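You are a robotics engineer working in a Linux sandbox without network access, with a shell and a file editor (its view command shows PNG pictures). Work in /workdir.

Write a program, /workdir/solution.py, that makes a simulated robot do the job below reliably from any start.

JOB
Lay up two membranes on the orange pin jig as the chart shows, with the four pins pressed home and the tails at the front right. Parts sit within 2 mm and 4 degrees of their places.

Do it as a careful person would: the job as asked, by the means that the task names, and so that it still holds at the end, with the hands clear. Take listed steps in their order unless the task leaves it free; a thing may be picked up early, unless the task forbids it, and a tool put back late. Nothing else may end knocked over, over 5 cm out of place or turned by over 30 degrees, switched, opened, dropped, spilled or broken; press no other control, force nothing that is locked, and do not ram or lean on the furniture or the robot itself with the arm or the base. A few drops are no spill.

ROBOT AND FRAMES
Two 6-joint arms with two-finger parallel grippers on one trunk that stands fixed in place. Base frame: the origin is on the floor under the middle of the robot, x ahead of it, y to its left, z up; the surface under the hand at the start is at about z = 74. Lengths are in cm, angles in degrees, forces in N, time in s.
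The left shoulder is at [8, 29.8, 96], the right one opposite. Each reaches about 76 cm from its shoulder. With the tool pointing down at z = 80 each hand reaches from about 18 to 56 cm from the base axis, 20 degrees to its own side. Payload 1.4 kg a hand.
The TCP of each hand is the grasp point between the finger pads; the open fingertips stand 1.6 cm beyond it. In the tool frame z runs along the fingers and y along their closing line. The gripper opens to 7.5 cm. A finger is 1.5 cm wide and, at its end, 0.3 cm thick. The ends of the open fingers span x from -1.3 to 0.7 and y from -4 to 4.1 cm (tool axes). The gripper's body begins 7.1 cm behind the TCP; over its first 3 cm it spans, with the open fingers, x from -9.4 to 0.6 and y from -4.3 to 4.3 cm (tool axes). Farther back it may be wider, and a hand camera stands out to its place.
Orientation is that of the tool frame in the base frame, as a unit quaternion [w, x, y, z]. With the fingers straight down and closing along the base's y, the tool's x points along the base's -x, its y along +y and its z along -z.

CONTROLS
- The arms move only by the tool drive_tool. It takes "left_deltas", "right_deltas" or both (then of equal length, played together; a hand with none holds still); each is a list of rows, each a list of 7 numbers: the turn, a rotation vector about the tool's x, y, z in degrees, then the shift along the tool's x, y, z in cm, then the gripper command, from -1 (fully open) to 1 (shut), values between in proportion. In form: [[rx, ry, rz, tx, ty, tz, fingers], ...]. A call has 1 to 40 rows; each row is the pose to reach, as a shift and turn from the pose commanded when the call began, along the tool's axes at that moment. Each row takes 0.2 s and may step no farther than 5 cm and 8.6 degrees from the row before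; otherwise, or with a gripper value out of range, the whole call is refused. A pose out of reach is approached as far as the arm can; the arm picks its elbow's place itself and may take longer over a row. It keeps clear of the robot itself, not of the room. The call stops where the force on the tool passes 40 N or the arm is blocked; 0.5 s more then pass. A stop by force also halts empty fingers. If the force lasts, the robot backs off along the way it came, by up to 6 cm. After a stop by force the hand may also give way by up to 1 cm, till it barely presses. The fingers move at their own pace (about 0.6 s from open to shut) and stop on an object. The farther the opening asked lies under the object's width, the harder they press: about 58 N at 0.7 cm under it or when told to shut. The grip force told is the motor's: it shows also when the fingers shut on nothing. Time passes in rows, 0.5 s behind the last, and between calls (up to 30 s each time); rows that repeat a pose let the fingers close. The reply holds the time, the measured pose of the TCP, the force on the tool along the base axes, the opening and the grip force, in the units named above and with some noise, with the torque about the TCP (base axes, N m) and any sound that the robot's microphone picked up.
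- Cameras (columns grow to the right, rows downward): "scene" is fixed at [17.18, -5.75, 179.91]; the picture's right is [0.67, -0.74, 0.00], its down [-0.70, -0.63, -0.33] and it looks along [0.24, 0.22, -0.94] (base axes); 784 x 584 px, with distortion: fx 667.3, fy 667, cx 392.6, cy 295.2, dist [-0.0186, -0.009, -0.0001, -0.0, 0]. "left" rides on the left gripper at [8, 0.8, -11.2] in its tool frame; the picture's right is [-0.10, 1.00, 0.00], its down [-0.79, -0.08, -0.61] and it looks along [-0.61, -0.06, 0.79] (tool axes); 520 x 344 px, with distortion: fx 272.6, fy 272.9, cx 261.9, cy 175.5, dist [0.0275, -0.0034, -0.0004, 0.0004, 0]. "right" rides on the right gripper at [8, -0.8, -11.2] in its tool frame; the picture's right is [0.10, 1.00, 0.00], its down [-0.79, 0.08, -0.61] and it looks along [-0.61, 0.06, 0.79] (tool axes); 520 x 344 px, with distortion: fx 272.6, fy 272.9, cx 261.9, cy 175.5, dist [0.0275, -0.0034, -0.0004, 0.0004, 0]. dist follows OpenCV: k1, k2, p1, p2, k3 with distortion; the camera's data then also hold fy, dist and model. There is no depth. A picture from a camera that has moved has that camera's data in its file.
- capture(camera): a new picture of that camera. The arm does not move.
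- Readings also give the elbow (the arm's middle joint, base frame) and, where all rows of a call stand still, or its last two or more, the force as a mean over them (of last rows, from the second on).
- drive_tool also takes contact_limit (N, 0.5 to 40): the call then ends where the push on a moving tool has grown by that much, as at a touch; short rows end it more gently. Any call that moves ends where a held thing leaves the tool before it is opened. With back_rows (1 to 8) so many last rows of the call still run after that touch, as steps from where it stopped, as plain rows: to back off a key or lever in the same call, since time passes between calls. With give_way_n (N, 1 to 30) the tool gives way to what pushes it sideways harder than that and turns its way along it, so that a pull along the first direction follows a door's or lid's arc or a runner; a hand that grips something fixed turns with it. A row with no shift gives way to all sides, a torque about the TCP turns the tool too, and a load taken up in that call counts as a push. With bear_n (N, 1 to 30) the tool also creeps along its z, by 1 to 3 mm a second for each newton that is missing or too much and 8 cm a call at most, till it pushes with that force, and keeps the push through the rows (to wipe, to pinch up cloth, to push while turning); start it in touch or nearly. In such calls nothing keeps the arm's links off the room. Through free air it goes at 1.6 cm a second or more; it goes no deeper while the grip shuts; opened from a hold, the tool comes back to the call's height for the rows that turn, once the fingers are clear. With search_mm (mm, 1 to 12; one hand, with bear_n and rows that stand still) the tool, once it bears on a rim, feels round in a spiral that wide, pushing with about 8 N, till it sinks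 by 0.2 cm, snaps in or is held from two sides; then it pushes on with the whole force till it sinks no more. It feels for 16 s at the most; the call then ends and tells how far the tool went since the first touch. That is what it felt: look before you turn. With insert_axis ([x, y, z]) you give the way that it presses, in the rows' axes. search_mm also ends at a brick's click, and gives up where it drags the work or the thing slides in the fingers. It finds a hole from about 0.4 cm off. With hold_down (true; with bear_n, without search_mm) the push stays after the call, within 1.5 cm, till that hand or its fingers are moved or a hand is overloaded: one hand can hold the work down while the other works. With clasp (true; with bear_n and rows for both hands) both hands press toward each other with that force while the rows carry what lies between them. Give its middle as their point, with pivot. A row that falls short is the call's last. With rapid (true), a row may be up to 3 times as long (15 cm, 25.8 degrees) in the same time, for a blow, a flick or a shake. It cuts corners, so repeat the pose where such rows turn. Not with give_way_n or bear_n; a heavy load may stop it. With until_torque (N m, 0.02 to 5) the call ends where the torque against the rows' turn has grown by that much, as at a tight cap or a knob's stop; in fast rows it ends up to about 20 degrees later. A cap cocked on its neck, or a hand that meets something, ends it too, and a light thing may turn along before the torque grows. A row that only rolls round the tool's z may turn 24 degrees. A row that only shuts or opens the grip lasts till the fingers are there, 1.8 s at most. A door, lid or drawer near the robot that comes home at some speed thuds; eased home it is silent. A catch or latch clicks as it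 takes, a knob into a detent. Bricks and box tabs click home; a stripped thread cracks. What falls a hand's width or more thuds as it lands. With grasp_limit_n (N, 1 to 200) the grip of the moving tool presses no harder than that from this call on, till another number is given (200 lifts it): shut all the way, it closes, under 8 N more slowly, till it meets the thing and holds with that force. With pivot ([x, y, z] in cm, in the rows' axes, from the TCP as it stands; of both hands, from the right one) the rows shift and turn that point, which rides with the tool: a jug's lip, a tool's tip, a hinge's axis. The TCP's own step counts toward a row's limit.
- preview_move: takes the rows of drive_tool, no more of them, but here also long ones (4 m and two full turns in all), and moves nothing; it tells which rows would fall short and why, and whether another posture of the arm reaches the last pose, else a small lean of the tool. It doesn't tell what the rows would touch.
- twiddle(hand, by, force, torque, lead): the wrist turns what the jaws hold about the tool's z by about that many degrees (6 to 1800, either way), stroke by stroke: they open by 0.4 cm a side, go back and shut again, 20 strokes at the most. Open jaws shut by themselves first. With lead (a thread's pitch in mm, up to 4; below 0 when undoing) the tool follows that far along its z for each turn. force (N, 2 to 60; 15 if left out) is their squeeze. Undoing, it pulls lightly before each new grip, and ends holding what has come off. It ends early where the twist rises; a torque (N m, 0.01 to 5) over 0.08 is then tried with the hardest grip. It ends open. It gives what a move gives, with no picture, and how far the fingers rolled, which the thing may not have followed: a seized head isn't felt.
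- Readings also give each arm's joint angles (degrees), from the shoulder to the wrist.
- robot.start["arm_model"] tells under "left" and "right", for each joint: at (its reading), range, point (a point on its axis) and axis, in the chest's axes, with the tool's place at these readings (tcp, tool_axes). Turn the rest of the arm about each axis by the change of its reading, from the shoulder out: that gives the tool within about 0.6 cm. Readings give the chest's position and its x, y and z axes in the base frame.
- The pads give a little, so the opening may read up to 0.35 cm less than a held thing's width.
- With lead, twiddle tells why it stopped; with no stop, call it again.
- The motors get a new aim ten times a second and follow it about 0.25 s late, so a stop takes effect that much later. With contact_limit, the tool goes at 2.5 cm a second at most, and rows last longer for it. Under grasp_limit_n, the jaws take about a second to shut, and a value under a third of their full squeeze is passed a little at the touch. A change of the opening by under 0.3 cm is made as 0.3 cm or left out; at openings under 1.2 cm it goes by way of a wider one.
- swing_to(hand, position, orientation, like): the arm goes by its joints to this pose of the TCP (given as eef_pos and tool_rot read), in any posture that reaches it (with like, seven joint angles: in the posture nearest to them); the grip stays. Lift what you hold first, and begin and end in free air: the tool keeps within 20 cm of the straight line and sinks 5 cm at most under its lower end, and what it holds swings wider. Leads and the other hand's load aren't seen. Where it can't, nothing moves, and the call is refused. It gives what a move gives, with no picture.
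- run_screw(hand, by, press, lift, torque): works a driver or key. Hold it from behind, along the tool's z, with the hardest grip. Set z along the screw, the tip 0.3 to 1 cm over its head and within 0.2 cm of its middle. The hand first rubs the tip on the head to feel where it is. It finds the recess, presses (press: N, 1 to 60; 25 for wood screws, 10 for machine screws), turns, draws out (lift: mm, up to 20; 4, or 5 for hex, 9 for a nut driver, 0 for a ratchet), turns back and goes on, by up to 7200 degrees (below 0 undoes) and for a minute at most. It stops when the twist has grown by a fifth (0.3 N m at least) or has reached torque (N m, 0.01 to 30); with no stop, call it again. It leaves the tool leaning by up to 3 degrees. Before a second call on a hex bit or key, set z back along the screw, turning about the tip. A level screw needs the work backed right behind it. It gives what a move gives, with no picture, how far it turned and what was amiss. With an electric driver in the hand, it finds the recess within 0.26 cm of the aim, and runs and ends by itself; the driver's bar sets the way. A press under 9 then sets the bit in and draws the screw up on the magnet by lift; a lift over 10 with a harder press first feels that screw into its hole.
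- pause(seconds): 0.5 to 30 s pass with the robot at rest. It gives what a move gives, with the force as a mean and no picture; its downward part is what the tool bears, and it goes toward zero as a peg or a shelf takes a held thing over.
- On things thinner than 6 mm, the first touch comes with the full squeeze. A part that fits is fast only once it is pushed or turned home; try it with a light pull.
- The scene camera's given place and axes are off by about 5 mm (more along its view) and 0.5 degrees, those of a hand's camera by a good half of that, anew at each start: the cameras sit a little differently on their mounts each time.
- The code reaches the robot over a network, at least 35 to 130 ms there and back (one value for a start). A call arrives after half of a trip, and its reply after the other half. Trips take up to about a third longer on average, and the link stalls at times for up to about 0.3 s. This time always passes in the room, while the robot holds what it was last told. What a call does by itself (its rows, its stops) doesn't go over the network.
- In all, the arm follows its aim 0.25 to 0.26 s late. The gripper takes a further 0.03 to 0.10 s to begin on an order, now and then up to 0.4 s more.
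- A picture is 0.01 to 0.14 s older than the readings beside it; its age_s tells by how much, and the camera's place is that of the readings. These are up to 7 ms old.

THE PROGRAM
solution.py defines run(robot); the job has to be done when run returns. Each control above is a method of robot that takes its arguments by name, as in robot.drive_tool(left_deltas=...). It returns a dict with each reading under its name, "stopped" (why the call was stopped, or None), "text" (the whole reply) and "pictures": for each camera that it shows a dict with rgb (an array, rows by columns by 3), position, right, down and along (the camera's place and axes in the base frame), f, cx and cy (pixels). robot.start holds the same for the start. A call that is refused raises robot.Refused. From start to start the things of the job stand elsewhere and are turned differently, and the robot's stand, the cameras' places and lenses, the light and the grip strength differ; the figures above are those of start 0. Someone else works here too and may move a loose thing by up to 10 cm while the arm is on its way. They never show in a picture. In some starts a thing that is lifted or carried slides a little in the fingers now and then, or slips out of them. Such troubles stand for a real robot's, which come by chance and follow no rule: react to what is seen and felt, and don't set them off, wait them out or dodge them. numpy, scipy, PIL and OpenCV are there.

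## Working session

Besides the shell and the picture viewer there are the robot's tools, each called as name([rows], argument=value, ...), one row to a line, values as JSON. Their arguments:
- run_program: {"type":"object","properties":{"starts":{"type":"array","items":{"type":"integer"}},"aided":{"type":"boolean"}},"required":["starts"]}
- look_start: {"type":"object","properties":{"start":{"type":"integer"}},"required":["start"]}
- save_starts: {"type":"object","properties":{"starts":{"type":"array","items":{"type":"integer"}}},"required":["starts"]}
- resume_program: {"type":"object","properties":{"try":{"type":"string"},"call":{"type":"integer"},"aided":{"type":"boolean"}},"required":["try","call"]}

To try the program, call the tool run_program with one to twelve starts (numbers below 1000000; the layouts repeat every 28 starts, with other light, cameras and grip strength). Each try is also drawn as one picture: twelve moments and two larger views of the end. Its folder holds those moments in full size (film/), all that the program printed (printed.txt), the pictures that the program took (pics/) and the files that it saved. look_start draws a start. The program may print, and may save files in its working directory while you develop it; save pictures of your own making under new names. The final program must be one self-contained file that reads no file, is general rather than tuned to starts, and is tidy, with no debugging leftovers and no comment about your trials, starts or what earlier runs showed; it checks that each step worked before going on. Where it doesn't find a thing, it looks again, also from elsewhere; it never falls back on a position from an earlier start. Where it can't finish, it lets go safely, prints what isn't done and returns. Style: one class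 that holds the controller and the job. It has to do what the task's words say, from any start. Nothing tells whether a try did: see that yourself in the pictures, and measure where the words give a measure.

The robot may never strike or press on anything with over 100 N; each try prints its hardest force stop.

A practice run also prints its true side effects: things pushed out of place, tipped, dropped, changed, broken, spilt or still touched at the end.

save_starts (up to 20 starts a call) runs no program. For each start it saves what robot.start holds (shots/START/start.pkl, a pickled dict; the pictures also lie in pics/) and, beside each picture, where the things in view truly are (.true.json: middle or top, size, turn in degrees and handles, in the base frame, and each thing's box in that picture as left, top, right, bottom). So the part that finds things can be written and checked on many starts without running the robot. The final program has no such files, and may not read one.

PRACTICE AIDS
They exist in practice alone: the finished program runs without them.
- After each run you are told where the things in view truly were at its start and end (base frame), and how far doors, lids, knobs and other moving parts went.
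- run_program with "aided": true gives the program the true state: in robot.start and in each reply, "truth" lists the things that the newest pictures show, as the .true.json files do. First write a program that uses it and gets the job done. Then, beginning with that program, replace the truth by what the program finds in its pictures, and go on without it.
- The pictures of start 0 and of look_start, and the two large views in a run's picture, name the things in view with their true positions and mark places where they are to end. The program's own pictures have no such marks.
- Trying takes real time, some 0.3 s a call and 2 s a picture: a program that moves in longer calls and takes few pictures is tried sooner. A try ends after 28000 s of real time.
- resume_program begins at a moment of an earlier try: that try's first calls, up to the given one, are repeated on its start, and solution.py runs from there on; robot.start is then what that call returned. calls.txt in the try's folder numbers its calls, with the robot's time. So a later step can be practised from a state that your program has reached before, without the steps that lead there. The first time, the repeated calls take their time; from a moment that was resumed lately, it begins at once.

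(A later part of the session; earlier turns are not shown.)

```bash
cd /workdir && sed -n 620,1180p final.py
```

```text
    The camera looks along `heading`; a positive `pitch` points the fingers that way too, and
    `roll` leans the tool about the part's x."""
    return shift(x, 0, z) @ turn(x=roll) @ turn(z=heading) @ turn(y=-pitch) @ DOWN @ shift(z=-1.6)


def dip(tool):
    """How far the fingertips reach under z = 0, at the opening that holds a film."""
    return -apply(tool, [(x, y, 1.6) for x in (-0.7, 0.5) for y in (-3, 3)])[:, 2].min()


def digging(tool, way):
    """How far the fingers point along the level direction `way`; pushed so, they tend to dig into the table."""
    return max(0.0, tool[:2, 2] @ way / norm(way))


def finger_points(width):
    """Points all over the lower ends of both fingers."""
    sections = ((1.6, 0.72, 0.25), (0.8, 1.3, 0.4), (-0.6, 2.3, 0.7))       # z, how far back, how thick
    return np.array([(x, side * (width / 2 + y), z) for z, back, thick in sections
                     for x in (0.5, -back / 3, -back) for y in (0, thick) for side in (-1, 1)])


def body_points():
    """Points along the edges that come lowest when a hand with a narrow opening leans far over."""
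    edges = ((-4, 1.8, -1), (-6, 2.2, -2.4), (-8, 3, -3.9), (-9.4, 4.3, -4.9), (8, 2.5, -9), (10.4, 2.5, -10.5))
    return np.array([(x, y, z) for x, half, z in edges for y in np.linspace(-half, half, 5)])


def hand_points(width):
    """The outermost points of a hand: fingertips, finger slides and camera."""
    half = width / 2
    return np.array([(x, side * y, z) for side in (-1, 1) for x, y, z in (
        (0, half + 0.3, 1.6), (0.5, half + 2.7, -6.3), (-9.4, max(half + 2.7, 4.3), -7.1), (10.4, 2.5, -10.5))])


# ---------------------------------------------------------------- the job

TRAVEL_Z, CARRY_Z = 81.9, 78.7          # the lowest point of an empty and of a loaded hand between places
FILM_CARRY_Z = 80.8                     # a film has to clear the pins even if it tips in the fingers
BODY_X, BODY_Z = 16.7, 86.0             # the hands keep ahead of the trunk, or above it
FILM_SQUEEZE, PIN_SQUEEZE, FULL_SQUEEZE = 10, 25, 200
TOUCH, REST_PUSH, PIN_PUSH = 5, 18, 28
FILM_GAP, PIN_GAP, FALLEN_GAP = 7.0, 2.6, 2.0       # openings of the fingers round a film and a pin
FILM_PLAY, FILM_STOP = 1.4, 1.1         # jaws open so much wider than a film; if they miss it they stop so far in
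LAG = 1.2                               # how far pushing fingertips trail the hand, whose wrist is soft
NUDGE = 4.3                             # how far the jig or a rest is pulled to bring it within reach
BUSHES = [shift(*half) @ shift(*hole) for half in HALVES[::-1] for hole in HOLES]
CLEAN_SPOTS = [shift(-1.2, y) for y in (1.3, -3, -6, 5)]            # on the jig, away from its marks and bushes
FOOT = shift(-1.5, 0, 0.4) @ turn(y=90)                             # of a fallen pin, with z toward its point
SURE_FITS = {"jig": 0.75, "block": 0.88}                            # asked of them far from where they were
TRIES = 12
LEANS = sorted((roll ** 2 / 15 + 2 * abs(pitch), roll, pitch)       # of a film over its pins: cost, roll, pitch
               for roll in (0, 5, -5, 10, -10, 15, -15) for pitch in (0, 3, -3))
FILM_GRIPS = sorted((abs(x) / 3 + (depth < 0.8) + abs(pitch) / 10 + abs(roll) / 2, x, depth, heading, pitch, roll)
                    for x in (0, -2.5, 2.5, -5, 5) for depth in (0.55, 0.85) for heading in (0, 180)
                    for pitch in (0, 10, 20, 28, -10, -20) for roll in (0, 5, -5, 10, -10))
END_GRIPS = sorted((2 * (x > 9) + 2 * ((x > 0) != (heading > 0)) + abs(pitch) / 20 + abs(roll) / 10 + (abs(x) < 8),
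                    x, 0.7, heading, pitch, roll) for x in (-8.3, -7.7, 7.7, 8.3, 11, 12) for heading in (0, 180)
                   for pitch in (0, 15, 28, -15) for roll in (0, 7, -7, 15, -15))
LOOSE_GRIPS = sorted(FILM_GRIPS + [(cost + 4, x, *rest) for cost, x, *rest in END_GRIPS if cost < 2 and x < 9])
FILM_POINTS = np.array([(x, y, 0) for x in np.linspace(-9, 9, 13) for y in (-2.8, -1.9, 0, 1.9, 2.8)])


class MembraneJob:
    """Drives both arms by what their cameras see, sets the pins and lays up the films."""

    def __init__(self, robot):
        self.robot, self.state = robot, robot.start
        chest = np.array(robot.start["chest position"], float)
        self.hands = [SimpleNamespace(name=name, side=side, arm=arm_geometry(robot.start["arm_model"][name], chest),
                                      error=np.eye(4), gauged=False, parked=False, width=OPEN, load=None, mounts=[],
                                      watched=None)
                      for name, side in (("left", 1), ("right", -1))]
        for hand in self.hands:
            hand.mount = inv(make_view(robot.start["pictures"][hand.name]).pose) @ self.reading(hand)
            hand.lens, hand.shoulder = self.see(hand, robot.start), shift(*hand.arm.base)
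        self.parts = []
        self.front, self.wall = 30.0, 42.0      # between these x there is table, with nothing tall on it
        self.sockets = list(SOCKETS)    # those that may still hold a pin
        self.lost = None                # where a pin has left the hand
        self.sides = itertools.cycle((-35, 35, -60, 5, 60, -5))     # from which to look for it
        self.pins = []                  # the bushes whose pins are home
        self.laid = [0, 0]              # how many films lie on each half
        self.seat = None                # the block's pose in the jig's frame, while it stands there

    # ------------------------------------------------------------ moving

    def reading(self, hand):
        w, x, y, z = self.state[hand.name + "_tool_rot"]
        return pose(Rotation.from_quat([x, y, z, w]).as_matrix(), self.state[hand.name + "_eef_pos"])

    def opening(self, hand):
        return self.state[hand.name + "_width"]

    def tool(self, hand):
        """Where the tool is: its reading, less the error that the camera has shown."""
        read = self.reading(hand)
        return pose(hand.error[:3, :3] @ read[:3, :3], read[:3, 3] + hand.error[:3, 3])

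    @staticmethod
    def aim(hand, goal):
        """The reading at which the tool is at `goal`."""
        return pose(hand.error[:3, :3].T @ goal[:3, :3], goal[:3, 3] - hand.error[:3, 3])

    def slack(self, hand, goal, width):
        """Positive where the arm can take this pose, clear of the trunk; in degrees, roughly."""
        aim = self.aim(hand, goal)
        points = apply(aim, hand_points(width))
        gap = np.maximum(points[:, 0] - BODY_X, np.minimum(points[:, 2] - BODY_Z, points[:, 0] - 11)).min()
        return min(joints_for(hand.arm, aim)[1], 10 * gap)

    def overhang(self, points):
        """How far each point lies beyond the free space in front of the chart."""
        return points[:, 0] - self.wall - 0.35 * (points[:, 2] - TABLE_Z)

    def strain(self, hand, goals, width):
        """The cost of working at these poses: none with room to spare, endless beyond the arm's limits."""
        slack = min(self.slack(hand, goal, width) for goal in goals)
        points = apply(goals[0], hand_points(width))
        clear = (self.overhang(points) < 0) | (points[:, 2] < TABLE_Z + 5)
        aside = self.known("jig") and abs(goals[0][1, 3] - self.known("jig")[0].frame[1, 3]) > 24
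        return max(0, 13 - slack) ** 2 / 25 if slack > 1 and (aside or clear.all()) else np.inf

    def clearance(self, points, margin=0.0, but=None):
        """How high each point is above what lies under it.  Things count as wider by the margin."""
        solids = [(part.frame, box) for part in self.parts if part is not but for box in SOLIDS[part.kind]]
        solids += [(frame, SEATED_PIN) for frame in self.seated_pins()]
        frames, boxes = (np.array(column) for column in zip(*solids))
        x, y, z = ((points - frames[:, None, :3, 3]) @ frames[:, :3, :3]).T
        x0, x1, y0, y1, top = boxes.T
        over = (x > x0 - margin) & (x < x1 + margin) & (y > y0 - margin) & (y < y1 + margin)
        return np.minimum(np.where(over, z - top, np.inf).min(1), points[:, 2] - TABLE_Z)

    def room(self, tool, width, margin, but=None):
        """How far each of the two fingers could sink from this pose."""
        return self.clearance(apply(tool, finger_points(width)), margin, but).reshape(-1, 2).min(0)

    def within_reach(self, hand, goal, spare=1):
        """The pose itself, or else the nearest one at its height that the arm can take."""
        out = goal[:2, 3] - hand.arm.base[:2]
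        for step in sorted(np.arange(-30, 12, 0.75), key=abs):
            moved = shift(*(step * out / norm(out))) @ goal
            if self.slack(hand, moved, hand.width) > spare:
                return moved
        return goal

    def drive(self, hand, goal=None, width=None, step=3.5, wait=0, **options):
        """Move in a straight line; then `wait` rows stand still."""
        hand.width = hand.width if width is None else width
        hand.parked = False
        start = self.reading(hand)
        path = poses_between(hand.arm, start, start if goal is None else self.aim(hand, goal), step)
        rows = [[*rotation_vector(move).tolist(), *move[:3, 3].tolist(), 1 - 2 * hand.width / OPEN]
                for move in inv(start) @ path[:22]]
        self.state = self.robot.drive_tool(**{hand.name + "_deltas": rows + rows[-1:] * wait}, **options)
        if hand.load and not self.holds(hand, hand.load.kind):
            self.unload(hand)
        elif len(path) > len(rows) and not self.state["stopped"] and "out of reach" not in self.state["text"]:
            self.drive(hand, goal, step=step, wait=wait, **options)

    def press(self, hand, force, goal=None, **options):
        """Bear straight down with this force, standing still or on the way to `goal`."""
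        downward = self.tool(hand)[:3, :3].T @ (0, 0, -1)
        self.drive(hand, goal, step=0.5, bear_n=force, insert_axis=downward.tolist(), **options)

    def shut_on_ground(self, hand, width, squeeze):
        """Shut the fingers with their tips sliding over what is under them."""
        self.press(hand, TOUCH, wait=6)
        self.press(hand, TOUCH, width=width, wait=6, grasp_limit_n=squeeze)

    def holds(self, hand, kind):
        """Whether a part of this kind is between the shut fingers."""
        return any(abs(self.opening(hand) - width) < 0.5 for width in GRIP_WIDTHS[kind])

    def unload(self, hand):
        """Note that the load has left the hand, and where."""
        load, hand.load = hand.load, None
        last = self.tool(hand) @ load.frame
        if load.kind in LAYERS:
            self.add(load.kind, flattened(last, PLATE_Z), loose=True)
        elif load.kind == "block":
            self.add("block", flattened(last, (load.origin @ load.frame)[2, 3]))
        else:
            self.lost = shift(*last[:2, 3], PLATE_Z)

    def travel(self, hand, goal, width=None):
        """Go to a pose, above everything that lies on the table and in front of the chart."""
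        for other in self.hands:
            if other is not hand and not other.parked and goal[1, 3] * hand.side < 40:
                self.park(other)
        start, load, hand.watched = self.tool(hand), hand.load, None
        outline, floor = hand_points(OPEN), TRAVEL_Z
        if load:
            underside = load.frame @ shift(z=(TABLE_Z - PLATE_Z) * (load.kind == "block"))
            outline = np.vstack([hand_points(hand.width), apply(underside, footprint(load.kind))])
            floor, width = FILM_CARRY_Z if load.kind in LAYERS else CARRY_Z, None

        def lift(poses, back):
            points = np.vstack([apply(tool, outline) for tool in poses])
            return shift(-back * max(0.0, self.overhang(points).max() + 1), 0, max(0.0, floor - points[:, 2].min()))

        way = [lift([end], False) @ end for end in (start, goal)]
        if distance(start, goal) > 12 or norm(rotation_vector(inv(start) @ goal)) > 25:
            ends = [self.within_reach(hand, lift([end], True) @ end) for end in way]
            ends = lift(poses_between(hand.arm, *ends, 4), True) @ ends
            tightest = min(poses_between(hand.arm, *ends, 4), key=lambda tool: self.slack(hand, tool, hand.width))
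            detour = [self.within_reach(hand, tightest, 4)] * bool(self.slack(hand, tightest, hand.width) < 0)
            way[1:1] = [ends[0], *detour, ends[1]]
        for count, point in enumerate(way + [goal]):
            point = self.within_reach(hand, point)
            move = inv(self.tool(hand)) @ point
            if hand.load is load and (norm(move[:3, 3]) > 0.8 or norm(rotation_vector(move)) > 3):
                self.drive(hand, point, width if count else None)
        if width is not None and abs(self.opening(hand) - width) > 0.3:
            self.drive(hand, width=width, wait=1)

    def rise(self, hand, height):
        self.drive(hand, shift(z=height) @ self.tool(hand), step=1.0)

    def let_go(self, hand, width):
        if hand.load:
            self.unload(hand)
        self.drive(hand, width=width, wait=2)
        self.rise(hand, 3)

    def put_down(self, hand):
        """Set the load down at its resting place; a pin's is given in the jig's frame, and found by touch."""
        def over(height):
            return shift(z=height) @ (self.part("jig").frame if is_pin else np.eye(4)) @ hand.load.origin

        is_pin = hand.load and hand.load.kind == "pin"
        if hand.load:
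            self.rise(hand, 1)
        if hand.load:
            self.travel(hand, over(5))
        for height in (2, 0.7 if is_pin else 0.1):
            if hand.load:
                self.gauge(hand, self.see(hand))
                self.drive(hand, over(height), step=0.6, wait=1)
        if hand.load and is_pin:
            self.press(hand, TOUCH, wait=8)
        if hand.load:
            lean = tilt_of(self.tool(hand) @ hand.load.frame)
            self.let_go(hand, min(OPEN, self.opening(hand) + 1.5))
            if is_pin and lean < 20:
                self.add("pin", self.lost, loose=True)
                self.lost = None

    def park(self, hand):
        if not hand.parked:
            self.travel(hand, shift(25, 45 * hand.side, 98) @ DOWN)
            hand.parked = True

    # ------------------------------------------------------------ looking

    def see(self, hand, reply=None):
        """A picture of a hand's camera.  The first few with open fingers show how it sits on its mount."""
        view = make_view((reply or self.robot.capture(camera=hand.name))["pictures"][hand.name])
        view.tool = hand.mount
        if len(hand.mounts) < 5 and not hand.load and self.opening(hand) > FILM_GAP - 0.2:
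            mount = find_fingers(view, self.opening(hand))
            if mount is not None:
                hand.mounts.append(mount[:3, 3])
                view.tool = hand.mount = pose(mount[:3, :3], np.median(hand.mounts, axis=0))
        view.pose = self.tool(hand) @ inv(view.tool)
        hide_fingers(view, view.tool, self.opening(hand))
        if hand.load and hand.load.kind in LAYERS:
            self.measure_load(hand.load, view)
< truncated lines 270-305 >
..._on(self, rest):
        return [film for film in self.known(*LAYERS) if film.rest is rest and not film.loose]

    def lacking(self, kind):
        """How many parts of this kind the job still needs and has not found."""
        if kind in LAYERS:
            held = sum(hand.load.kind == kind for hand in self.hands if hand.load)
            return sum(count <= LAYERS.index(kind) for count in self.laid) - len(self.known(kind)) - held
        return 1 - len(self.known(kind)) - (kind == "block" and self.seat is not None)

    def survey(self, view, middle, radius, spread=0):
        """Note the parts in a picture that have not been found yet."""
        for part in self.known("jig", "block", *LAYERS):
            hide(view, inv(view.pose) @ part.frame, footprint(part.kind, 1))
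        for kind in ("jig", "white", "green", "clear", "block"):
            height = REST_Z if kind in LAYERS else PLATE_Z
            while self.lacking(kind) > 0:
                fit = find(view, kind, level(*middle, height, 0), radius, np.arange(-180, 180, 4.0),
                           self.model_of(kind, np.array([0, 0, 100])), spread)
                if not fit or (min(fit.fit, fit.shown) < 0.8 if kind == "block" else fit.fit < 0.62 or fit.shown < 0.5):
                    break
                self.add(kind, flattened(view.pose @ fit.frame, height), kind in LAYERS and bool(self.known("rest")))
                hide(view, fit.frame, footprint(kind))

    def look_around(self, *kinds):
        """Look with the scene camera, then with the hands, till the parts of these kinds are found."""
        for hand in self.hands:
            self.park(hand)
        self.survey(make_view(self.robot.capture(camera="scene")["pictures"]["scene"]), (46, 10), (30, 60))
        for x, y, side in [(x, y, side) for y in (8, 38, 23) for side in (1, -1) for x in (26, 38)]:
            if all(self.lacking(kind) <= 0 for kind in kinds):
                return
            hand = self.hands[side < 0]
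            self.travel(hand, shift(x, side * y, 98) @ DOWN, OPEN)
            self.survey(self.see(hand), (x + 10, side * y), (22, 28), 4)
        lost = [kind for kind in kinds if self.lacking(kind) > 0]
        if lost:
            raise RuntimeError("could not find: " + ", ".join(lost))

    def part(self, kind):
        if not self.known(kind):
            self.look_around(kind)
        return self.known(kind)[0]

    def model_of(self, kind, eye):
        """The edges of a part as seen from `eye`; on the jig, laid films take the place of what they cover."""
        model = MODELS[kind]
        for height in (0, 0.6, 1.2) if kind == "jig" and self.seat is not None else ():
            sight = model[:, :3] + (eye - model[:, :3]) * height / eye[2]
            model = model[~covers("block", apply(inv(self.seat), sight).T, 0.5)]
        for index, (x, y) in enumerate(HALVES if kind == "jig" else ()):
            if self.laid[index]:
                covered = (abs(model[:, 1] - y) < 3.0) & (model[:, 0] - x > -9.1) & (model[:, 5] != OUTLINE)
                model = np.vstack([model[~covered], laid_edges(LAYERS[min(self.laid[index], 2) - 1], index)])
        return model

    def hide_others(self, view, film):
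        """Hide what a loose film could be taken for: the chart, its twin, and the edges that show through it."""
        camera, jig = inv(view.pose), self.part("jig").frame
        twins = [other.frame for other in self.known(film.kind) if other is not film]
        for index, count in enumerate(self.laid):
            if count > LAYERS.index(film.kind):
                twins.append(jig @ laid_pose(film.kind, index))
            elif film.kind == "clear":
                hide_edges(view, camera @ jig @ laid_pose("white", index), "white")
                hide_edges(view, camera @ jig, "jig")
        for frame in twins:
            hide(view, camera @ frame, footprint(film.kind))
        chart = list(itertools.product((1, 10, 25), (-22, -7, 7, 22), (0,)))
        hide(view, camera @ shift(self.wall, jig[1, 3], TABLE_Z), chart)

    def measure(self, hand, part, view=None, gauging=False):
        """Find a part with a hand's camera.

        The tilt and height of the jig or block, and when `gauging` of a film on its rest, show the arm's error."""
        view = view or self.see(hand)
        if part.kind in PINS:
            return self.measure_pin(hand, part, view)
        yaws = np.arange(-44, 45, 4.0)
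        if part.kind in LAYERS or (part.kind == "jig" and not self.pins):
            yaws = np.r_[yaws, yaws + 180]
        fit, model = None, self.model_of(part.kind, (inv(part.frame) @ view.pose)[:3, 3])
        steady, faint = hand.watched is part, part.loose and part.kind == "clear"
        guesses = [(part.frame, 0), (part.frame, 5)]
        if part.loose:
            self.gauge(hand, view, self.films_on(self.rest_near(part)))
            self.hide_others(view, part)
            guesses += [(part.frame, 10)]
            guesses += [(flattened(part.frame, PLATE_Z + 1) @ turn(x=lean), 9) for lean in (23, -23)]
        for near, spread in guesses:
            if not fit or fit.fit < (0.85 if near is part.frame else 0.7):
                fit = best_fit([fit, find(view, part.kind, near, (12, 12), yaws, model, spread, steady, not faint)])
        jump = inv(part.frame) @ view.pose @ fit.frame if fit else np.eye(4)
        astray = norm(jump[:2, 3]) > 3 or jump[0, 0] < 0
        if not fit or fit.fit < max(0.55, astray * SURE_FITS.get(part.kind, 0)) or fit.hit.sum() < 30:
            return False
        seen, tcp = view.pose @ fit.frame, self.tool(hand)[:3, 3]
        found = flattened(seen, REST_Z if part.kind in LAYERS else part.frame[2, 3])
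        if part.kind in LAYERS and not gauging:
            correction = np.eye(4)
        elif tilt_of(seen) > 4 + 25 * (fit.fit - 0.6):
            return False
        elif not hand.gauged and distance(found, part.frame) < 5 and abs(yaw_of(inv(found) @ part.frame)) < 9:
            correction = part.frame @ inv(seen)
        else:
            correction = shift(*tcp) @ pose((found @ inv(seen))[:3, :3]) @ shift(*-tcp)
            correction[2, 3] += (found - correction @ seen)[2, 3]
        hand.error = pose(correction[:3, :3] @ hand.error[:3, :3], hand.error[:3, 3] + apply(correction, tcp) - tcp)
        hand.gauged, hand.watched, part.frame = True, part, correction @ seen
        view.pose = self.tool(hand) @ inv(view.tool)
        if part.rest:
            tilt, off = tilt_of(part.frame), distance(part.frame, part.rest.frame @ part.rib)
            fallen = tilt > 12 or abs(part.frame[2, 3] - REST_Z) > 1.2 + 0.35 * tilt
            askew = abs((inv(part.rest.frame) @ part.frame)[1, 0]) > 0.3
            part.loose = askew or (fallen and (fit.shown > 0.7 or off > 4)) or (part.loose and off > 1.8)
            if not part.loose:
                self.follow(part)
        if part.kind == "jig":
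            self.wall = max(self.wall, part.frame[0, 3] + EXTENTS["jig"][2] + 2)
        return True

    def follow(self, film):
        """A film on its rest shows where the rest and the other films on it are."""
        rest = film.rest
        if (inv(rest.frame @ film.rib) @ film.frame)[0, 0] < 0:
            film.rib = film.rib @ turn(z=180)
        rest.frame = flattened(film.frame) @ inv(film.rib)
        for other in self.films_on(rest):
            other.frame = other.frame if other is film else rest.frame @ other.rib

    def shows(self, hand, tool, part):
        """Whether a hand's camera has enough of a part in its picture when the tool is at this pose."""
        points = apply(hand.mount @ inv(tool) @ part.frame, MODELS[part.kind][:, :3])
        return in_sight(hand.lens, project(hand.lens, points)).sum() > 80

    def gauge(self, hand, view, films=()):
        """Learn the arm's error here from one of these films, the jig or the block, if the picture shows one."""
        for part in [*films, *self.known("jig", "block")]:
            if self.shows(hand, self.tool(hand), part) and self.measure(hand, part, view, True):
                return

    def view_of(self, hand, frame, aside, height):
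        """A picture of a place from this height, with the camera turned aside by so much."""
        above = flattened(frame) @ turn(z=bearing(hand.arm, frame)) @ shift(-2)
        self.travel(hand, self.within_reach(hand, above @ grip_pose(0, height, aside, 10), 14), OPEN)
        return self.see(hand)

    def look_at(self, hand, part):
        """Measure a part from a good height and give the picture; forget the part if it is not there."""
        for aside, height in ((0, 12), (35, 15), (-35, 15)):
            view = self.view_of(hand, part.frame, aside, height)
            if self.measure(hand, part, view):
                return view
        self.forget(part)
        if part.kind == "jig":
            hand.error, hand.gauged = np.eye(4), False
        return None

    def nearer_hand(self, frame):
        return min(self.hands, key=lambda hand: distance(frame, hand.shoulder))

    def approach(self, hand, part, grip, width):
        """Lower the empty hand to `grip` (a pose in the part's frame), or onto what the part lies on.

        Gives up where the part is not where the grip was planned for."""
        planned, gap, above = part.frame, np.inf, shift(z=7) @ part.frame @ grip
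        if part.kind == "jig" and not self.shows(hand, above, part):
            inward = (part.frame - above)[:2, 3]
            self.travel(hand, shift(*(9 * inward / norm(inward)), 2) @ above, width)
            self.measure(hand, part)
        self.travel(hand, shift(z=7) @ part.frame @ grip, width)
        for count, height in enumerate((2.2, 0, 0, 0, 0)):
            blind = part.kind == "jig" and not self.shows(hand, self.tool(hand), part)
            if not (blind or self.measure(hand, part)):
                self.look_at(hand, part)
                return False
            moved, goal = inv(planned) @ part.frame, part.frame @ grip
            turned = norm(rotation_vector(moved)) > (25 if part.kind in PINS else 9 if part.loose else 12)
            if turned or norm(moved[:2, 3]) > (2.5 if part.loose else 4.5) or self.slack(hand, goal, width) < -1:
                return False
            miss, last_gap = inv(goal) @ self.tool(hand), gap
            gap, aside = (self.tool(hand) - goal)[2, 3], distance(self.tool(hand), goal)
            blocked = count > 2 and gap > max(0.25, last_gap - 0.15)
            if (abs(gap) < 0.2 and aside < 0.2 and norm(rotation_vector(miss)) < 1.5) or blocked or count == 4:
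                break
            self.drive(hand, shift(z=height) @ goal, step=1.5, wait=1, **({"contact_limit": 18} if part.loose else {}))
        return aside < 0.5 and gap < 0.7

    # ------------------------------------------------------------ sliding things over the table

    def overlap(self, part, frame):
        """The area that a part at this pose, with a margin, shares with the other things that stand on the table."""
        corners = np.float32(apply(frame, footprint(part.kind, 0.7))[:, :2])
        return sum(cv2.intersectConvexConvex(corners, np.float32(apply(other.frame, footprint(other.kind))[:, :2]))[0]
                   for other in self.known("jig", "block", "rest") if other is not part)

    def has_room(self, part, goal):
        """Whether a part can slide to a pose without running into anything or off the table."""
        before, after = (apply(frame, footprint(part.kind))[:, 0].max() for frame in (part.frame, goal))
        return goal[0, 3] > self.front + 4 and after < max(self.wall - 0.5, before) and all(
            self.overlap(part, part.frame + share * (goal - part.frame)) < self.overlap(part, part.frame) + 0.1
            for share in (0.25, 0.5, 0.75, 1))

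    def berth(self, points):
        """How far these points stay from the rests and from the films, whose tails stand out over them."""
        return min(beyond(part.kind, apply(inv(part.frame), points).T).min()
                   for rest in self.known("rest") for part in [rest, *self.films_on(rest)])

    def plan_stroke(self, part, spots, way):
        """The hand and the pose at one of these spots of a part from which it best moves along `way`; or None."""
        choices = []
        for spot, heading, pitch in itertools.product(spots, range(0, 360, 45), (0, 15, 30)):
            grip = spot @ grip_pose(0, 0, heading, pitch)
            rooms = [self.room(part.frame @ grip, 0, margin).min() for margin in (0.3, 0.7)]
            for hand in self.hands if rooms[0] > -0.35 else ():
                cost = max(self.strain(hand, [shift(*move, height) @ part.frame @ grip for height in (0, 3)], 0)
                           for move in ((0, 0), way))
                if np.isfinite(cost):
                    blind = sum(not self.shows(hand, shift(z=height) @ part.frame @ grip, part) for height in (0, 7))
                    aside = abs(wrap(heading - bearing(hand.arm, part.frame @ spot)))
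                    cost += blind + pitch / 15 + aside / 60 + hand.parked + (rooms[1] < -0.35)
                    cost += 3 * digging(part.frame @ grip, way)
                    choices.append((cost, hand, grip))
        cost, hand, grip = min(choices, key=lambda choice: choice[0], default=(np.inf, None, None))
        return (hand, grip) if cost <= 7 else None

    def stroke(self, part, spots, way, force=None):
        """Lower the shut fingertips to one of these spots of a part and move them along `way`.

        With a `force` they bear down meanwhile.  False if no hand can get there and reach so far."""
        plan = self.plan_stroke(part, spots, way)
        if plan is None:
            return False
        hand, grip = plan
        if self.approach(hand, part, grip, 0):
            if force:
                self.press(hand, force, wait=5)
                self.press(hand, force, shift(*way) @ self.tool(hand))
            else:
                lift = 2 * digging(self.tool(hand), way)
                self.drive(hand, shift(*way, lift) @ part.frame @ grip, step=0.6, contact_limit=22)
            hand.watched = None
            self.drive(hand, shift(*(-0.5 * way / norm(way)), 4) @ self.tool(hand), step=1.0)
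            if not (self.shows(hand, self.tool(hand), part) and self.measure(hand, part)):
                self.look_at(hand, part)
        return True

    def push_jig(self, goal):
        """Push the jig by its edges to a pose, each time with the stroke that brings it nearest."""
        def cost(frame):
            gap = distance(frame, goal)
            return max(0, abs(yaw_of(inv(frame) @ goal)) - 3) + gap + 0.2 * gap ** 2

        # Each edge spot has its x toward the jig.
        spots = [turn(z=angle) @ shift(-depth, share * (width - 2.3)) for share in (-1, 0, 1)
                 for angle, depth, width in ((0, 13, 8.8), (90, 8.8, 13), (180, 13, 8.8), (270, 8.8, 13))]
        failures = [0] * len(spots)
```

```bash
cd /workdir && sed -n 1180,1540p final.py
```

```text
        failures = [0] * len(spots)
        for _ in range(3 * TRIES):
            jig, strokes = self.part("jig"), []
            before = cost(jig.frame)
            for index, spot in enumerate(spots):
                start, needed = jig.frame @ spot @ shift(-1.9), before - 1.5 * 3 ** failures[index]
                for angle, length in itertools.product((-25, 0, 25), (1, 2, 3, 5, 7, 10)):
                    way = length * (start @ turn(z=angle))[:2, 0]
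                    frame, stroke = pushed_jig(jig.frame, spot, way), way * (1 + LAG / length) + 1.2 * start[:2, 0]
                    path = start[:3, 3] + np.outer(np.linspace(0, 1, 7), (*stroke, 0))
                    berth = min(self.berth(path), self.berth((frame @ BUSHES)[:, :3, 3]) + 1)
                    after = cost(frame) + 10 * max(0, 3.5 - berth) ** 2
                    if after < needed and start[0, 3] < self.wall and self.has_room(jig, frame):
                        strokes.append((after, index, stroke))
            used = next((index for _, index, way in sorted(strokes, key=lambda stroke: stroke[0])
                         if self.stroke(jig, [spots[index] @ shift(-1.9, 0, -0.7)], way)), None)
            if used is None:
                return
            failures[used] += cost(jig.frame) > before - 1

    def move_block(self, goal):
        """Lift the block and set it down at `goal`, either way round."""
        grips = [(abs(x) / 3 + abs(pitch) / 15, grip_pose(x, -0.7, heading, pitch))
                 for x in (0, 3.5, -3.5) for heading in (0, 180) for pitch in (0, 15, 28, -15)]
        for _ in range(5):
            block = self.part("block")
            if distance(block.frame, goal) < 1.5:
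                return
            cost, hand, grip, end = min(
                ((extra + hand.parked + self.strain(hand, [block.frame @ grip, end @ grip], OPEN)
                  + abs(yaw_of(inv(block.frame) @ end)) / 90, hand, grip, end)
                 for hand, (extra, grip), end in itertools.product(self.hands, grips, (goal, goal @ turn(z=180)))),
                key=lambda choice: choice[0])
            if np.isfinite(cost) and self.approach(hand, block, grip, OPEN):
                self.forget(block)
                hand.load = SimpleNamespace(kind="block", frame=inv(grip), origin=end @ grip)
                self.drive(hand, width=0, wait=3, grasp_limit_n=FULL_SQUEEZE)
                self.put_down(hand)
                self.look_at(hand, self.part("block"))
        raise RuntimeError("the pin block could not be moved")

    def turn_jig(self):
        """Turn the jig round till its tails' end lies to the right.  The block, which is in the way, rides on it."""
        (x, y), home = self.part("jig").frame[:2, 3], self.part("block").frame
        for film in self.known("green"):
            self.look_at(self.nearer_hand(film.frame), film)
        self.move_block(self.part("jig").frame @ level(HALVES[0][0], 0, PLATE_Z - TABLE_Z, 90))
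        self.seat = inv(self.part("jig").frame) @ self.part("block").frame
        self.forget(self.part("block"))
        midway = np.clip(np.mean([rest.frame[1, 3] for rest in self.known("rest")]), y - 3, y + 3)
        room = level(min(self.wall - JIG_RADIUS - 1.5, self.front + JIG_RADIUS - 3), midway, PLATE_Z, JIG_YAW)
        for ahead, aside in ((0, 0), (-3, 0), (0, 3), (0, -3), (0, 0)):
            if abs(yaw_of(inv(self.part("jig").frame) @ room)) > 10:
                self.push_jig(shift(ahead, aside) @ room)
        clear = apply(home, footprint("block"))[:, 0].max() + EXTENTS["jig"][2] + 3
        self.push_jig(level(np.clip(clear, x - 3, x), y, PLATE_Z, JIG_YAW))
        block = self.add("block", self.part("jig").frame @ self.seat)
        self.seat = None
        places = [shift(-back, aside) @ home for back in (0, 1, 2) for aside in (0, -1.5, 1.5, -3, 3)]
        self.move_block(min(places, key=lambda place: self.overlap(block, place) + distance(place, home)))
        if self.jig_is_turned():
            raise RuntimeError("the jig could not be turned round")

    def way_nearer(self, part, shoulder, length):
        """The pose nearest to a shoulder that a part can slide to over this length; None if none gains much."""
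        goals = [shift(*(length * turn(z=angle)[:2, 0])) @ part.frame for angle in range(0, 360, 15)]
        return min((goal for goal in goals if length > 1.5 and self.has_room(part, goal)
                    and distance(goal, shoulder) < distance(part.frame, shoulder) - length / 3),
                   key=lambda goal: distance(goal, shoulder), default=None)

    def ease(self, plan):
        """Slide a film that is hard to bring, its rest or the jig to a better place; False if nothing helps."""
        film, rest = plan.film, self.rest_near(plan.film)
        if film.loose and film.moved < 5:
            hard = film.moved < 3 and (plan.cost > 9 or film.misses > 1)
            if self.lift_out(film, rest) if rest and self.is_sunk(film, rest) else hard and self.slide_film(plan):
                return True
        shoulder = self.nearer_hand(film.frame).shoulder
        goal = self.way_nearer(rest, shoulder, NUDGE - rest.moved) if rest and self.films_on(rest) else None
        if plan.cost > 5 and distance(film.frame, shoulder) > 50 and goal is not None:
            guide = min(self.films_on(rest), key=lambda mate: distance(mate.frame, rest.frame))
            spots = [shift(inv(guide.frame)[0] @ rest.frame[:, 3], side * y, -1.3)
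                     for side in (-1, 1) for y in (3.9, 4.5, 5.1)]
            start, way = rest.frame, (goal - rest.frame)[:2, 3]
            way *= 1 + rest.lag / norm(way)         # the fingertips trail the hand, whose wrist is soft
            if self.stroke(guide, spots, way, REST_PUSH):
                gain = distance(start, rest.frame)
                rest.moved += max(0.5, gain)
                rest.lag = np.clip(norm(way) - gain - 0.4, 0.7, 2.3) if gain > 0.3 else rest.lag
                return True
        return plan.cost > 10 and self.nudge_jig(shoulder)

    def nudge_jig(self, shoulder):
        """Bring the jig a little nearer to a shoulder; False if that can't be done, or has been."""
        jig = self.part("jig")
        goal = self.way_nearer(jig, shoulder, NUDGE - jig.moved)
        if goal is not None:
            jig.moved = NUDGE
            self.push_jig(goal)
        return goal is not None

    def slide_film(self, plan):
        """Drag a film that lies badly to a place where the fingers get at it; False if there is none."""
        film, choices = plan.film, []
        start = self.settled(film, film.frame, 0.4)
        gaps = self.clearance(apply(start, FILM_POINTS), but=film)
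        for angle, length in itertools.product(range(0, 360, 45), (3, 7)):
            way = length * turn(z=yaw_of(start) + angle)[:2, 0]
            path = [apply(shift(*(share * way)) @ start, FILM_POINTS) for share in (0.25, 0.5, 0.75, 1)]
            blocked = [(self.clearance(points, but=film) < -0.3).sum() for points in path]
            buried = any(covers(other.kind, apply(inv(other.frame), path[-1]).T, 0.5).any()
                         for other in self.known(*LAYERS) if other is not film)
            if max(blocked) <= (gaps < -0.3).sum() and not (blocked[-1] or buried) and self.on_table(path[-1]):
                goal = self.settled(film, flattened(shift(*way) @ start), 3)
                cost = min(self.plan_film(hand, film, plan.index, goal).cost for hand in self.hands)
                reach = min(distance(goal, hand.shoulder) for hand in self.hands)
                choices.append((min(cost, 30) + length / 4 + reach / 3, cost, way))
        spots = sorted((shift(x, y, 0.3) for (x, y, _), gap in zip(FILM_POINTS, gaps) if gap < 0.7 and abs(y) < 2.5),
                       key=lambda spot: norm(spot[:2, 3]))
        for _, cost, way in sorted(choices, key=lambda choice: choice[0])[:3]:
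            if (cost < plan.cost - 1 or film.misses > 1 or np.isinf(plan.cost)) and any(
                    self.stroke(film, spots[first:first + 4], way, TOUCH) for first in range(0, len(spots), 4)):
                film.moved, film.misses = film.moved + 1, 0
                return True
        return False

    def is_sunk(self, film, rest):
        """Whether a film lies between two ribs of a rest; level and high, it may lie on a rib and a neighbour."""
        place = inv(rest.frame) @ film.frame
        between = abs(place[1, 0]) < 0.2 and abs(place[0, 3]) < 6 and abs(abs(place[1, 3]) - RIB_PITCH / 2) < 2
        return between and (tilt_of(place) > 9 or place[2, 3] < -0.7 or not self.films_on(rest))

    def lift_out(self, film, rest):
        """Take a film that has fallen between the ribs of a rest by an end, and lay it on a free rib.

        From under a neighbour it comes out edge first, or the neighbour is moved.  False if neither can be done."""
        rest.frame = flattened(rest.frame, REST_Z)
        start = shift(z=TROUGH_Z - apply(film.frame, FILM_POINTS)[:, 2].min()) @ film.frame
        cover, path = self.cover(film, start), [shift(z=2.5) @ start]
        if cover:
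            side = -np.sign((inv(start) @ cover.frame)[1, 3])
            tipped = flattened(start, TROUGH_Z + 1.2) @ turn(x=18 * side)
            path = [tipped, tipped @ shift(y=3 * side)]
        ribs = [rest.frame @ shift(y=y) for y in (-RIB_PITCH, 0, RIB_PITCH)]
        ribs = [rib for rib in ribs
                if all(distance(rib, other.frame) > 4 for other in self.known(*LAYERS) if other is not film)]
        far = [rib for rib in ribs if distance(rib, start) > RIB_PITCH]
        film.moved += 1
        return self.lay_on_rib(film, END_GRIPS, [start] + path, ribs) or bool(
            cover and self.lay_on_rib(cover, FILM_GRIPS, [cover.frame, shift(z=2.5) @ cover.frame], far))

    def lay_on_rib(self, film, grips, path, ribs):
        """Bring a film from the first pose of a path, by way of the others, onto a rib; False if no hand can."""
        def plan_for(hand, rib):
            def onward(grip):
                return self.strain(hand, [frame @ grip for frame in path[1:] + [end]], FILM_GAP)

            end = rib @ turn(z=180 * (path[0][:2, 0] @ rib[:2, 0] < 0))
            return self.plan_grip(hand, film, path[0], grips, onward), end

        choices = [plan_for(hand, rib) for hand in self.hands for rib in ribs]
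        plan, end = min(choices, key=lambda choice: choice[0].cost, default=(None, None))
        if plan is None or np.isinf(plan.cost):
            return False
        hand = plan.hand
        self.take_film(plan)
        if hand.load:
            moved, hand.load.origin = shift(*(film.frame - path[0])[:3, 3]), end @ inv(hand.load.frame)
            for frame in path[1:]:
                if hand.load:
                    self.drive(hand, moved @ frame @ inv(hand.load.frame), step=0.7, wait=1)
            self.put_down(hand)
            self.look_at(hand, self.known(film.kind)[-1])
        return True

    def on_table(self, points):
        beside = abs(points[:, 1] - self.part("jig").frame[1, 3])
        return points[:, 0].min() > self.front - 3 and points[:, 0].max() < self.wall + 8 and beside.max() < 50

    def settled(self, film, frame, most):
        """This pose of a film, raised or lowered by at most so much till the film just touches what is under it."""
        return shift(z=-np.clip(self.clearance(apply(frame, FILM_POINTS), -0.3, film).min(), -most, most)) @ frame

    # ------------------------------------------------------------ pins

    def pins_in(self, view, middle, radius):
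        """The likeliest standing and fallen pin within `radius` of `middle`, on the table or on the jig."""
        camera, jig = inv(view.pose), self.part("jig").frame
        for part in self.known("block", "rest", *LAYERS):
            top = footprint(part.kind, 0.1 if part.kind == "block" else 0.8)
            hide(view, camera @ part.frame, np.vstack([top, top - (0, 0, part.frame[2, 3] - TABLE_Z)]), 1)
        ring = circle_edges(0, 0, 0.7, False, MARKS, 12)[:, :3]
        for frame in self.seated_pins():
            hide(view, camera @ frame, np.vstack([ring, ring + (0, 0, 2)]), 1)
        marks = SimpleNamespace(**{**vars(view), "hidden": 0 * view.hidden})
        for bush in BUSHES:
            hide(marks, camera @ jig @ bush, ring, 1)
        for half, (x0, x1, y0, y1) in itertools.product(HALVES, PATCHES):
            hide(marks, camera @ jig @ shift(*half), list(itertools.product((x0, x1), (y0, y1), (0,))), 1)
        x, y = np.meshgrid(*(centre + np.arange(-half, half, 0.15) for centre, half in zip(middle, radius)))
        x = np.clip(x, max(self.front - 2, BODY_X + 2), self.wall + 1)
        on_jig = covers("jig", apply(inv(jig), np.dstack([x, y, 0 * x])).T).T
        return find_pins(view, np.dstack([x, y, np.where(on_jig, PLATE_Z, TABLE_Z)]), marks.hidden)

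    def seated_pins(self):
        """Where pins stand out of the jig, or may stand out of the block."""
        return ([jig.frame @ BUSHES[index] for jig in self.known("jig") for index in self.pins]
                + [block.frame @ shift(x) for block in self.known("block") for x in self.sockets])

    def measure_pin(self, hand, pin, view):
        """Follow a loose pin by the jig, and mend its place where the picture shows it well.

        A standing pin shows badly between the fingers.  The way a fallen one points is decided by vote."""
        jig = self.part("jig")
        place = inv(jig.frame) @ pin.frame
        self.gauge(hand, view)
        pin.frame = jig.frame @ place
        score, frame = self.pins_in(view, pin.frame[:2, 3], (1.2, 1.2))[pin.kind]
        agreement = (inv(pin.frame) @ frame)[0, 0]
        if pin.kind == "fallen" and score > 0.5 and abs(agreement) > 0.9:
            pin.votes += np.sign(agreement) * self.on_clean_spot(frame)
            if agreement < 0 <= pin.votes:
                frame = frame @ level((inv(frame) @ pin.frame)[0, 3], 0, 0, 180)
            pin.frame, pin.votes = frame, abs(pin.votes)
        elif pin.kind == "pin" and score > 0.3 and (self.tool(hand) - frame)[2, 3] > 4.2:
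            bush = min(jig.frame @ BUSHES, key=lambda bush: distance(bush, frame))
            pin.frame = shift(*bush[:2, 3], PLATE_Z - 0.3) if distance(bush, frame) < 0.45 else frame
        return True

    def on_clean_spot(self, frame):
        return any(distance(self.part("jig").frame @ spot, frame) < 2 for spot in CLEAN_SPOTS)

    def examine(self, place, count):
        """Look at a place from up to so many sides; note a pin there, standing or fallen, if two looks agree."""
        def merit(first, second):
            apart, crossing = distance(first.frame, second.frame), abs((inv(first.frame) @ second.frame)[1, 0])
            return (first.score + second.score) / 2 - 0.15 * min(3, apart) - 0.3 * crossing

        hand, finds, best = self.nearer_hand(place), [], (0.0, None)
        for aside in itertools.islice(self.sides, count):
            view = self.view_of(hand, place, aside, 7)
            self.gauge(hand, view)
            for kind, (score, frame) in self.pins_in(view, place[:2, 3], (5, 5)).items():
                new = SimpleNamespace(kind=kind, score=score, frame=inv(self.part("jig").frame) @ frame)
                pairs = [(merit(new, old), new if score > old.score else old) for old in finds if old.kind == kind]
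                best = max([best, *pairs], key=lambda pair: pair[0])
                finds.append(new)
            if best[0] > 0.5:
                break
        if best[0] > 0.26:
            self.add(best[1].kind, self.part("jig").frame @ best[1].frame, loose=True)
        return best[0] > 0.26

    def look_for_pin(self):
        """Search for a pin where it left the hand, then all over the table; if it isn't seen, try the block again."""
        lost, self.lost = self.lost, None
        if lost is not None:
            block = self.part("block").frame
            near = [x for x in SOCKETS if x not in self.sockets and distance(block @ shift(x), lost) < 2]
            self.sockets += near
            if self.examine(lost, 3 if near else 5) or near:
                return
        centre = self.part("jig").frame[:2, 3]
        for aside, ahead in itertools.product((0,) if self.sockets else (0, -16, 16, -32, 32), (-20, -9, 0)):
            place = shift(*centre + (ahead, aside), TABLE_Z)
            hand = self.nearer_hand(place)
            self.travel(hand, self.within_reach(hand, place @ grip_pose(0, 13, 0), 10), PIN_GAP)
            view = self.see(hand)
            self.gauge(hand, view)
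            for _ in range(2):
                found = self.pins_in(view, place[:2, 3] + (5, 0), (18, 18))
                score, frame = max(found.values(), key=lambda entry: entry[0])
                if score > 0.4 and self.examine(frame, 3):
                    return
                hide(view, inv(view.pose) @ frame, footprint("pin", 2.5))
        self.sockets = self.sockets or list(SOCKETS)

    def low_strain(self, hand, tool, pin):
        """The cost of a pose at a fallen pin, with the fingertips on the ground and the hand leaning far over."""
        cost = self.strain(hand, [tool, shift(z=4) @ tool], PIN_GAP)
        for margin, penalty in ((0, np.inf), (0.15, 5), (0.3, 3), (0.6, 2)):
            if np.isfinite(cost) and (self.room(tool, FALLEN_GAP, margin, pin).min() < -0.2
                                      or self.clearance(apply(tool, body_points()), 0.7 + 3 * margin, pin).min() < 0.1):
                return cost + penalty
        return cost

    def plan_fallen(self, pin):
        """How to take a fallen pin: cost, hand, grip, and the tool's pose at which to let it go.

        With the hand leaning far back, and then far forward, the pin is stood on its foot.  For that
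        it is first laid on a clean spot, where its point shows well, and turned to suit."""
        def grip(x, heading, pitch):
            tool = grip_pose(x, 0, heading, pitch)
            return shift(z=dip(tool)) @ tool

        tipping, plans = grip(-0.2, 0, -33), []
        places = [self.part("jig").frame @ spot @ turn(z=yaw) for spot in CLEAN_SPOTS for yaw in range(0, 360, 15)]
        if self.on_clean_spot(pin.frame):
            for hand, end in itertools.product(self.hands, places @ turn(y=5) @ inv(FOOT) @ tipping):
                cost = self.low_strain(hand, pin.frame @ tipping, pin) + self.low_strain(hand, end, pin)
                plans.append((cost + distance(end, pin.frame) / 10, hand, tipping, end))
        costs = [min(self.low_strain(hand, place @ tipping, pin) for hand in self.hands) for place in places]
        for hand, x, heading, pitch in itertools.product(self.hands, (0, -0.8, 0.7), (0, 180), (0, 15, 30, -15)):
            plain = grip(x, heading, pitch)
            cost, y = min((self.low_strain(hand, pin.frame @ shift(y=y) @ plain, pin) + 2 * y * y, y)
                          for y in (0, 0.3, -0.3, 0.6, -0.6, 0.9, -0.9))
            cost += 6 + abs(x) + abs(pitch) / 15
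            plans += [(cost + costs[index] + self.strain(hand, [places[index] @ plain], PIN_GAP), hand,
                       shift(y=y) @ plain, places[index] @ plain) for index in np.argsort(costs)[:30]]
        return min(plans, key=lambda plan: plan[0])

    def move_fallen(self, pin):
        """Stand a fallen pin up, or bring it a step nearer to that."""
        cost, hand, grip, end = self.plan_fallen(pin)
        end = inv(self.part("jig").frame) @ end
        if np.isfinite(cost) and self.approach(hand, pin, shift(z=0.35) @ grip, FALLEN_GAP):
            self.shut_on_ground(hand, 0, PIN_SQUEEZE)
            self.forget(pin)
            hand.load = SimpleNamespace(kind="pin", frame=inv(grip) @ FOOT, origin=end)
            self.put_down(hand)

    def pin_heading(self, hand, place, pitch, part=None):
        """The cost of the best way to face an upright pin at `place` (of a part, if given), and its heading there."""
        choices = []
        for aside in range(-105, 106, 15):
            heading = bearing(hand.arm, place) + aside
            goals = [place @ grip_pose(0, height, heading, pitch) for height in (0.5, 3.5)]
            cost = abs(aside) / 90 + self.strain(hand, goals, PIN_GAP)
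            if part and part.kind == "block":
                cost += abs(np.cos(np.radians(heading)))
            elif part:
                cost += 10 * (self.room(goals[0], PIN_GAP, 0.3, part).min() < 0)
            choices.append((cost, heading))
        return min(choices)

    def plan_pin(self, bush):
        """The easiest way to bring a pin to a bush; one that stands loose comes before those in the block."""
        sources = [(pin, 0, shift(z=PIN_DEPTH)) for pin in self.known("pin")]
        plans, sources = [], sources or [(self.part("block"), x, shift(x)) for x in self.sockets]
        for hand, pitch in itertools.product(self.hands, (0, 10, 20, 28, 35)):
            cost = self.pin_heading(hand, self.part("jig").frame @ bush, pitch)[0] + abs(pitch - 10) / 10
            for part, socket, waist in sources if np.isfinite(cost) else ():
                extra, heading = self.pin_heading(hand, part.frame @ waist, pitch, part)
                plans.append(SimpleNamespace(cost=cost + extra - 0.5 * (not hand.parked), hand=hand, pitch=pitch,
                                             part=part, socket=socket, grip=waist @ grip_pose(0, 0.5, heading, pitch)))
        return min((plan for plan in plans if np.isfinite(plan.cost)), key=lambda plan: plan.cost, default=None)

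    def take_pin(self, plan):
        """Grip a standing pin and lift it."""
        hand, part = plan.hand, plan.part
        if not self.approach(hand, part, plan.grip, PIN_GAP):
            return
        self.drive(hand, width=0, wait=3, grasp_limit_n=FULL_SQUEEZE)
        if part.kind == "block":
            self.sockets.remove(plan.socket)
            self.measure(hand, part)
        else:
            self.forget(part)
        if not self.holds(hand, "pin"):
            self.lost = part.frame if part.kind == "pin" else None
            self.let_go(hand, PIN_GAP)
```

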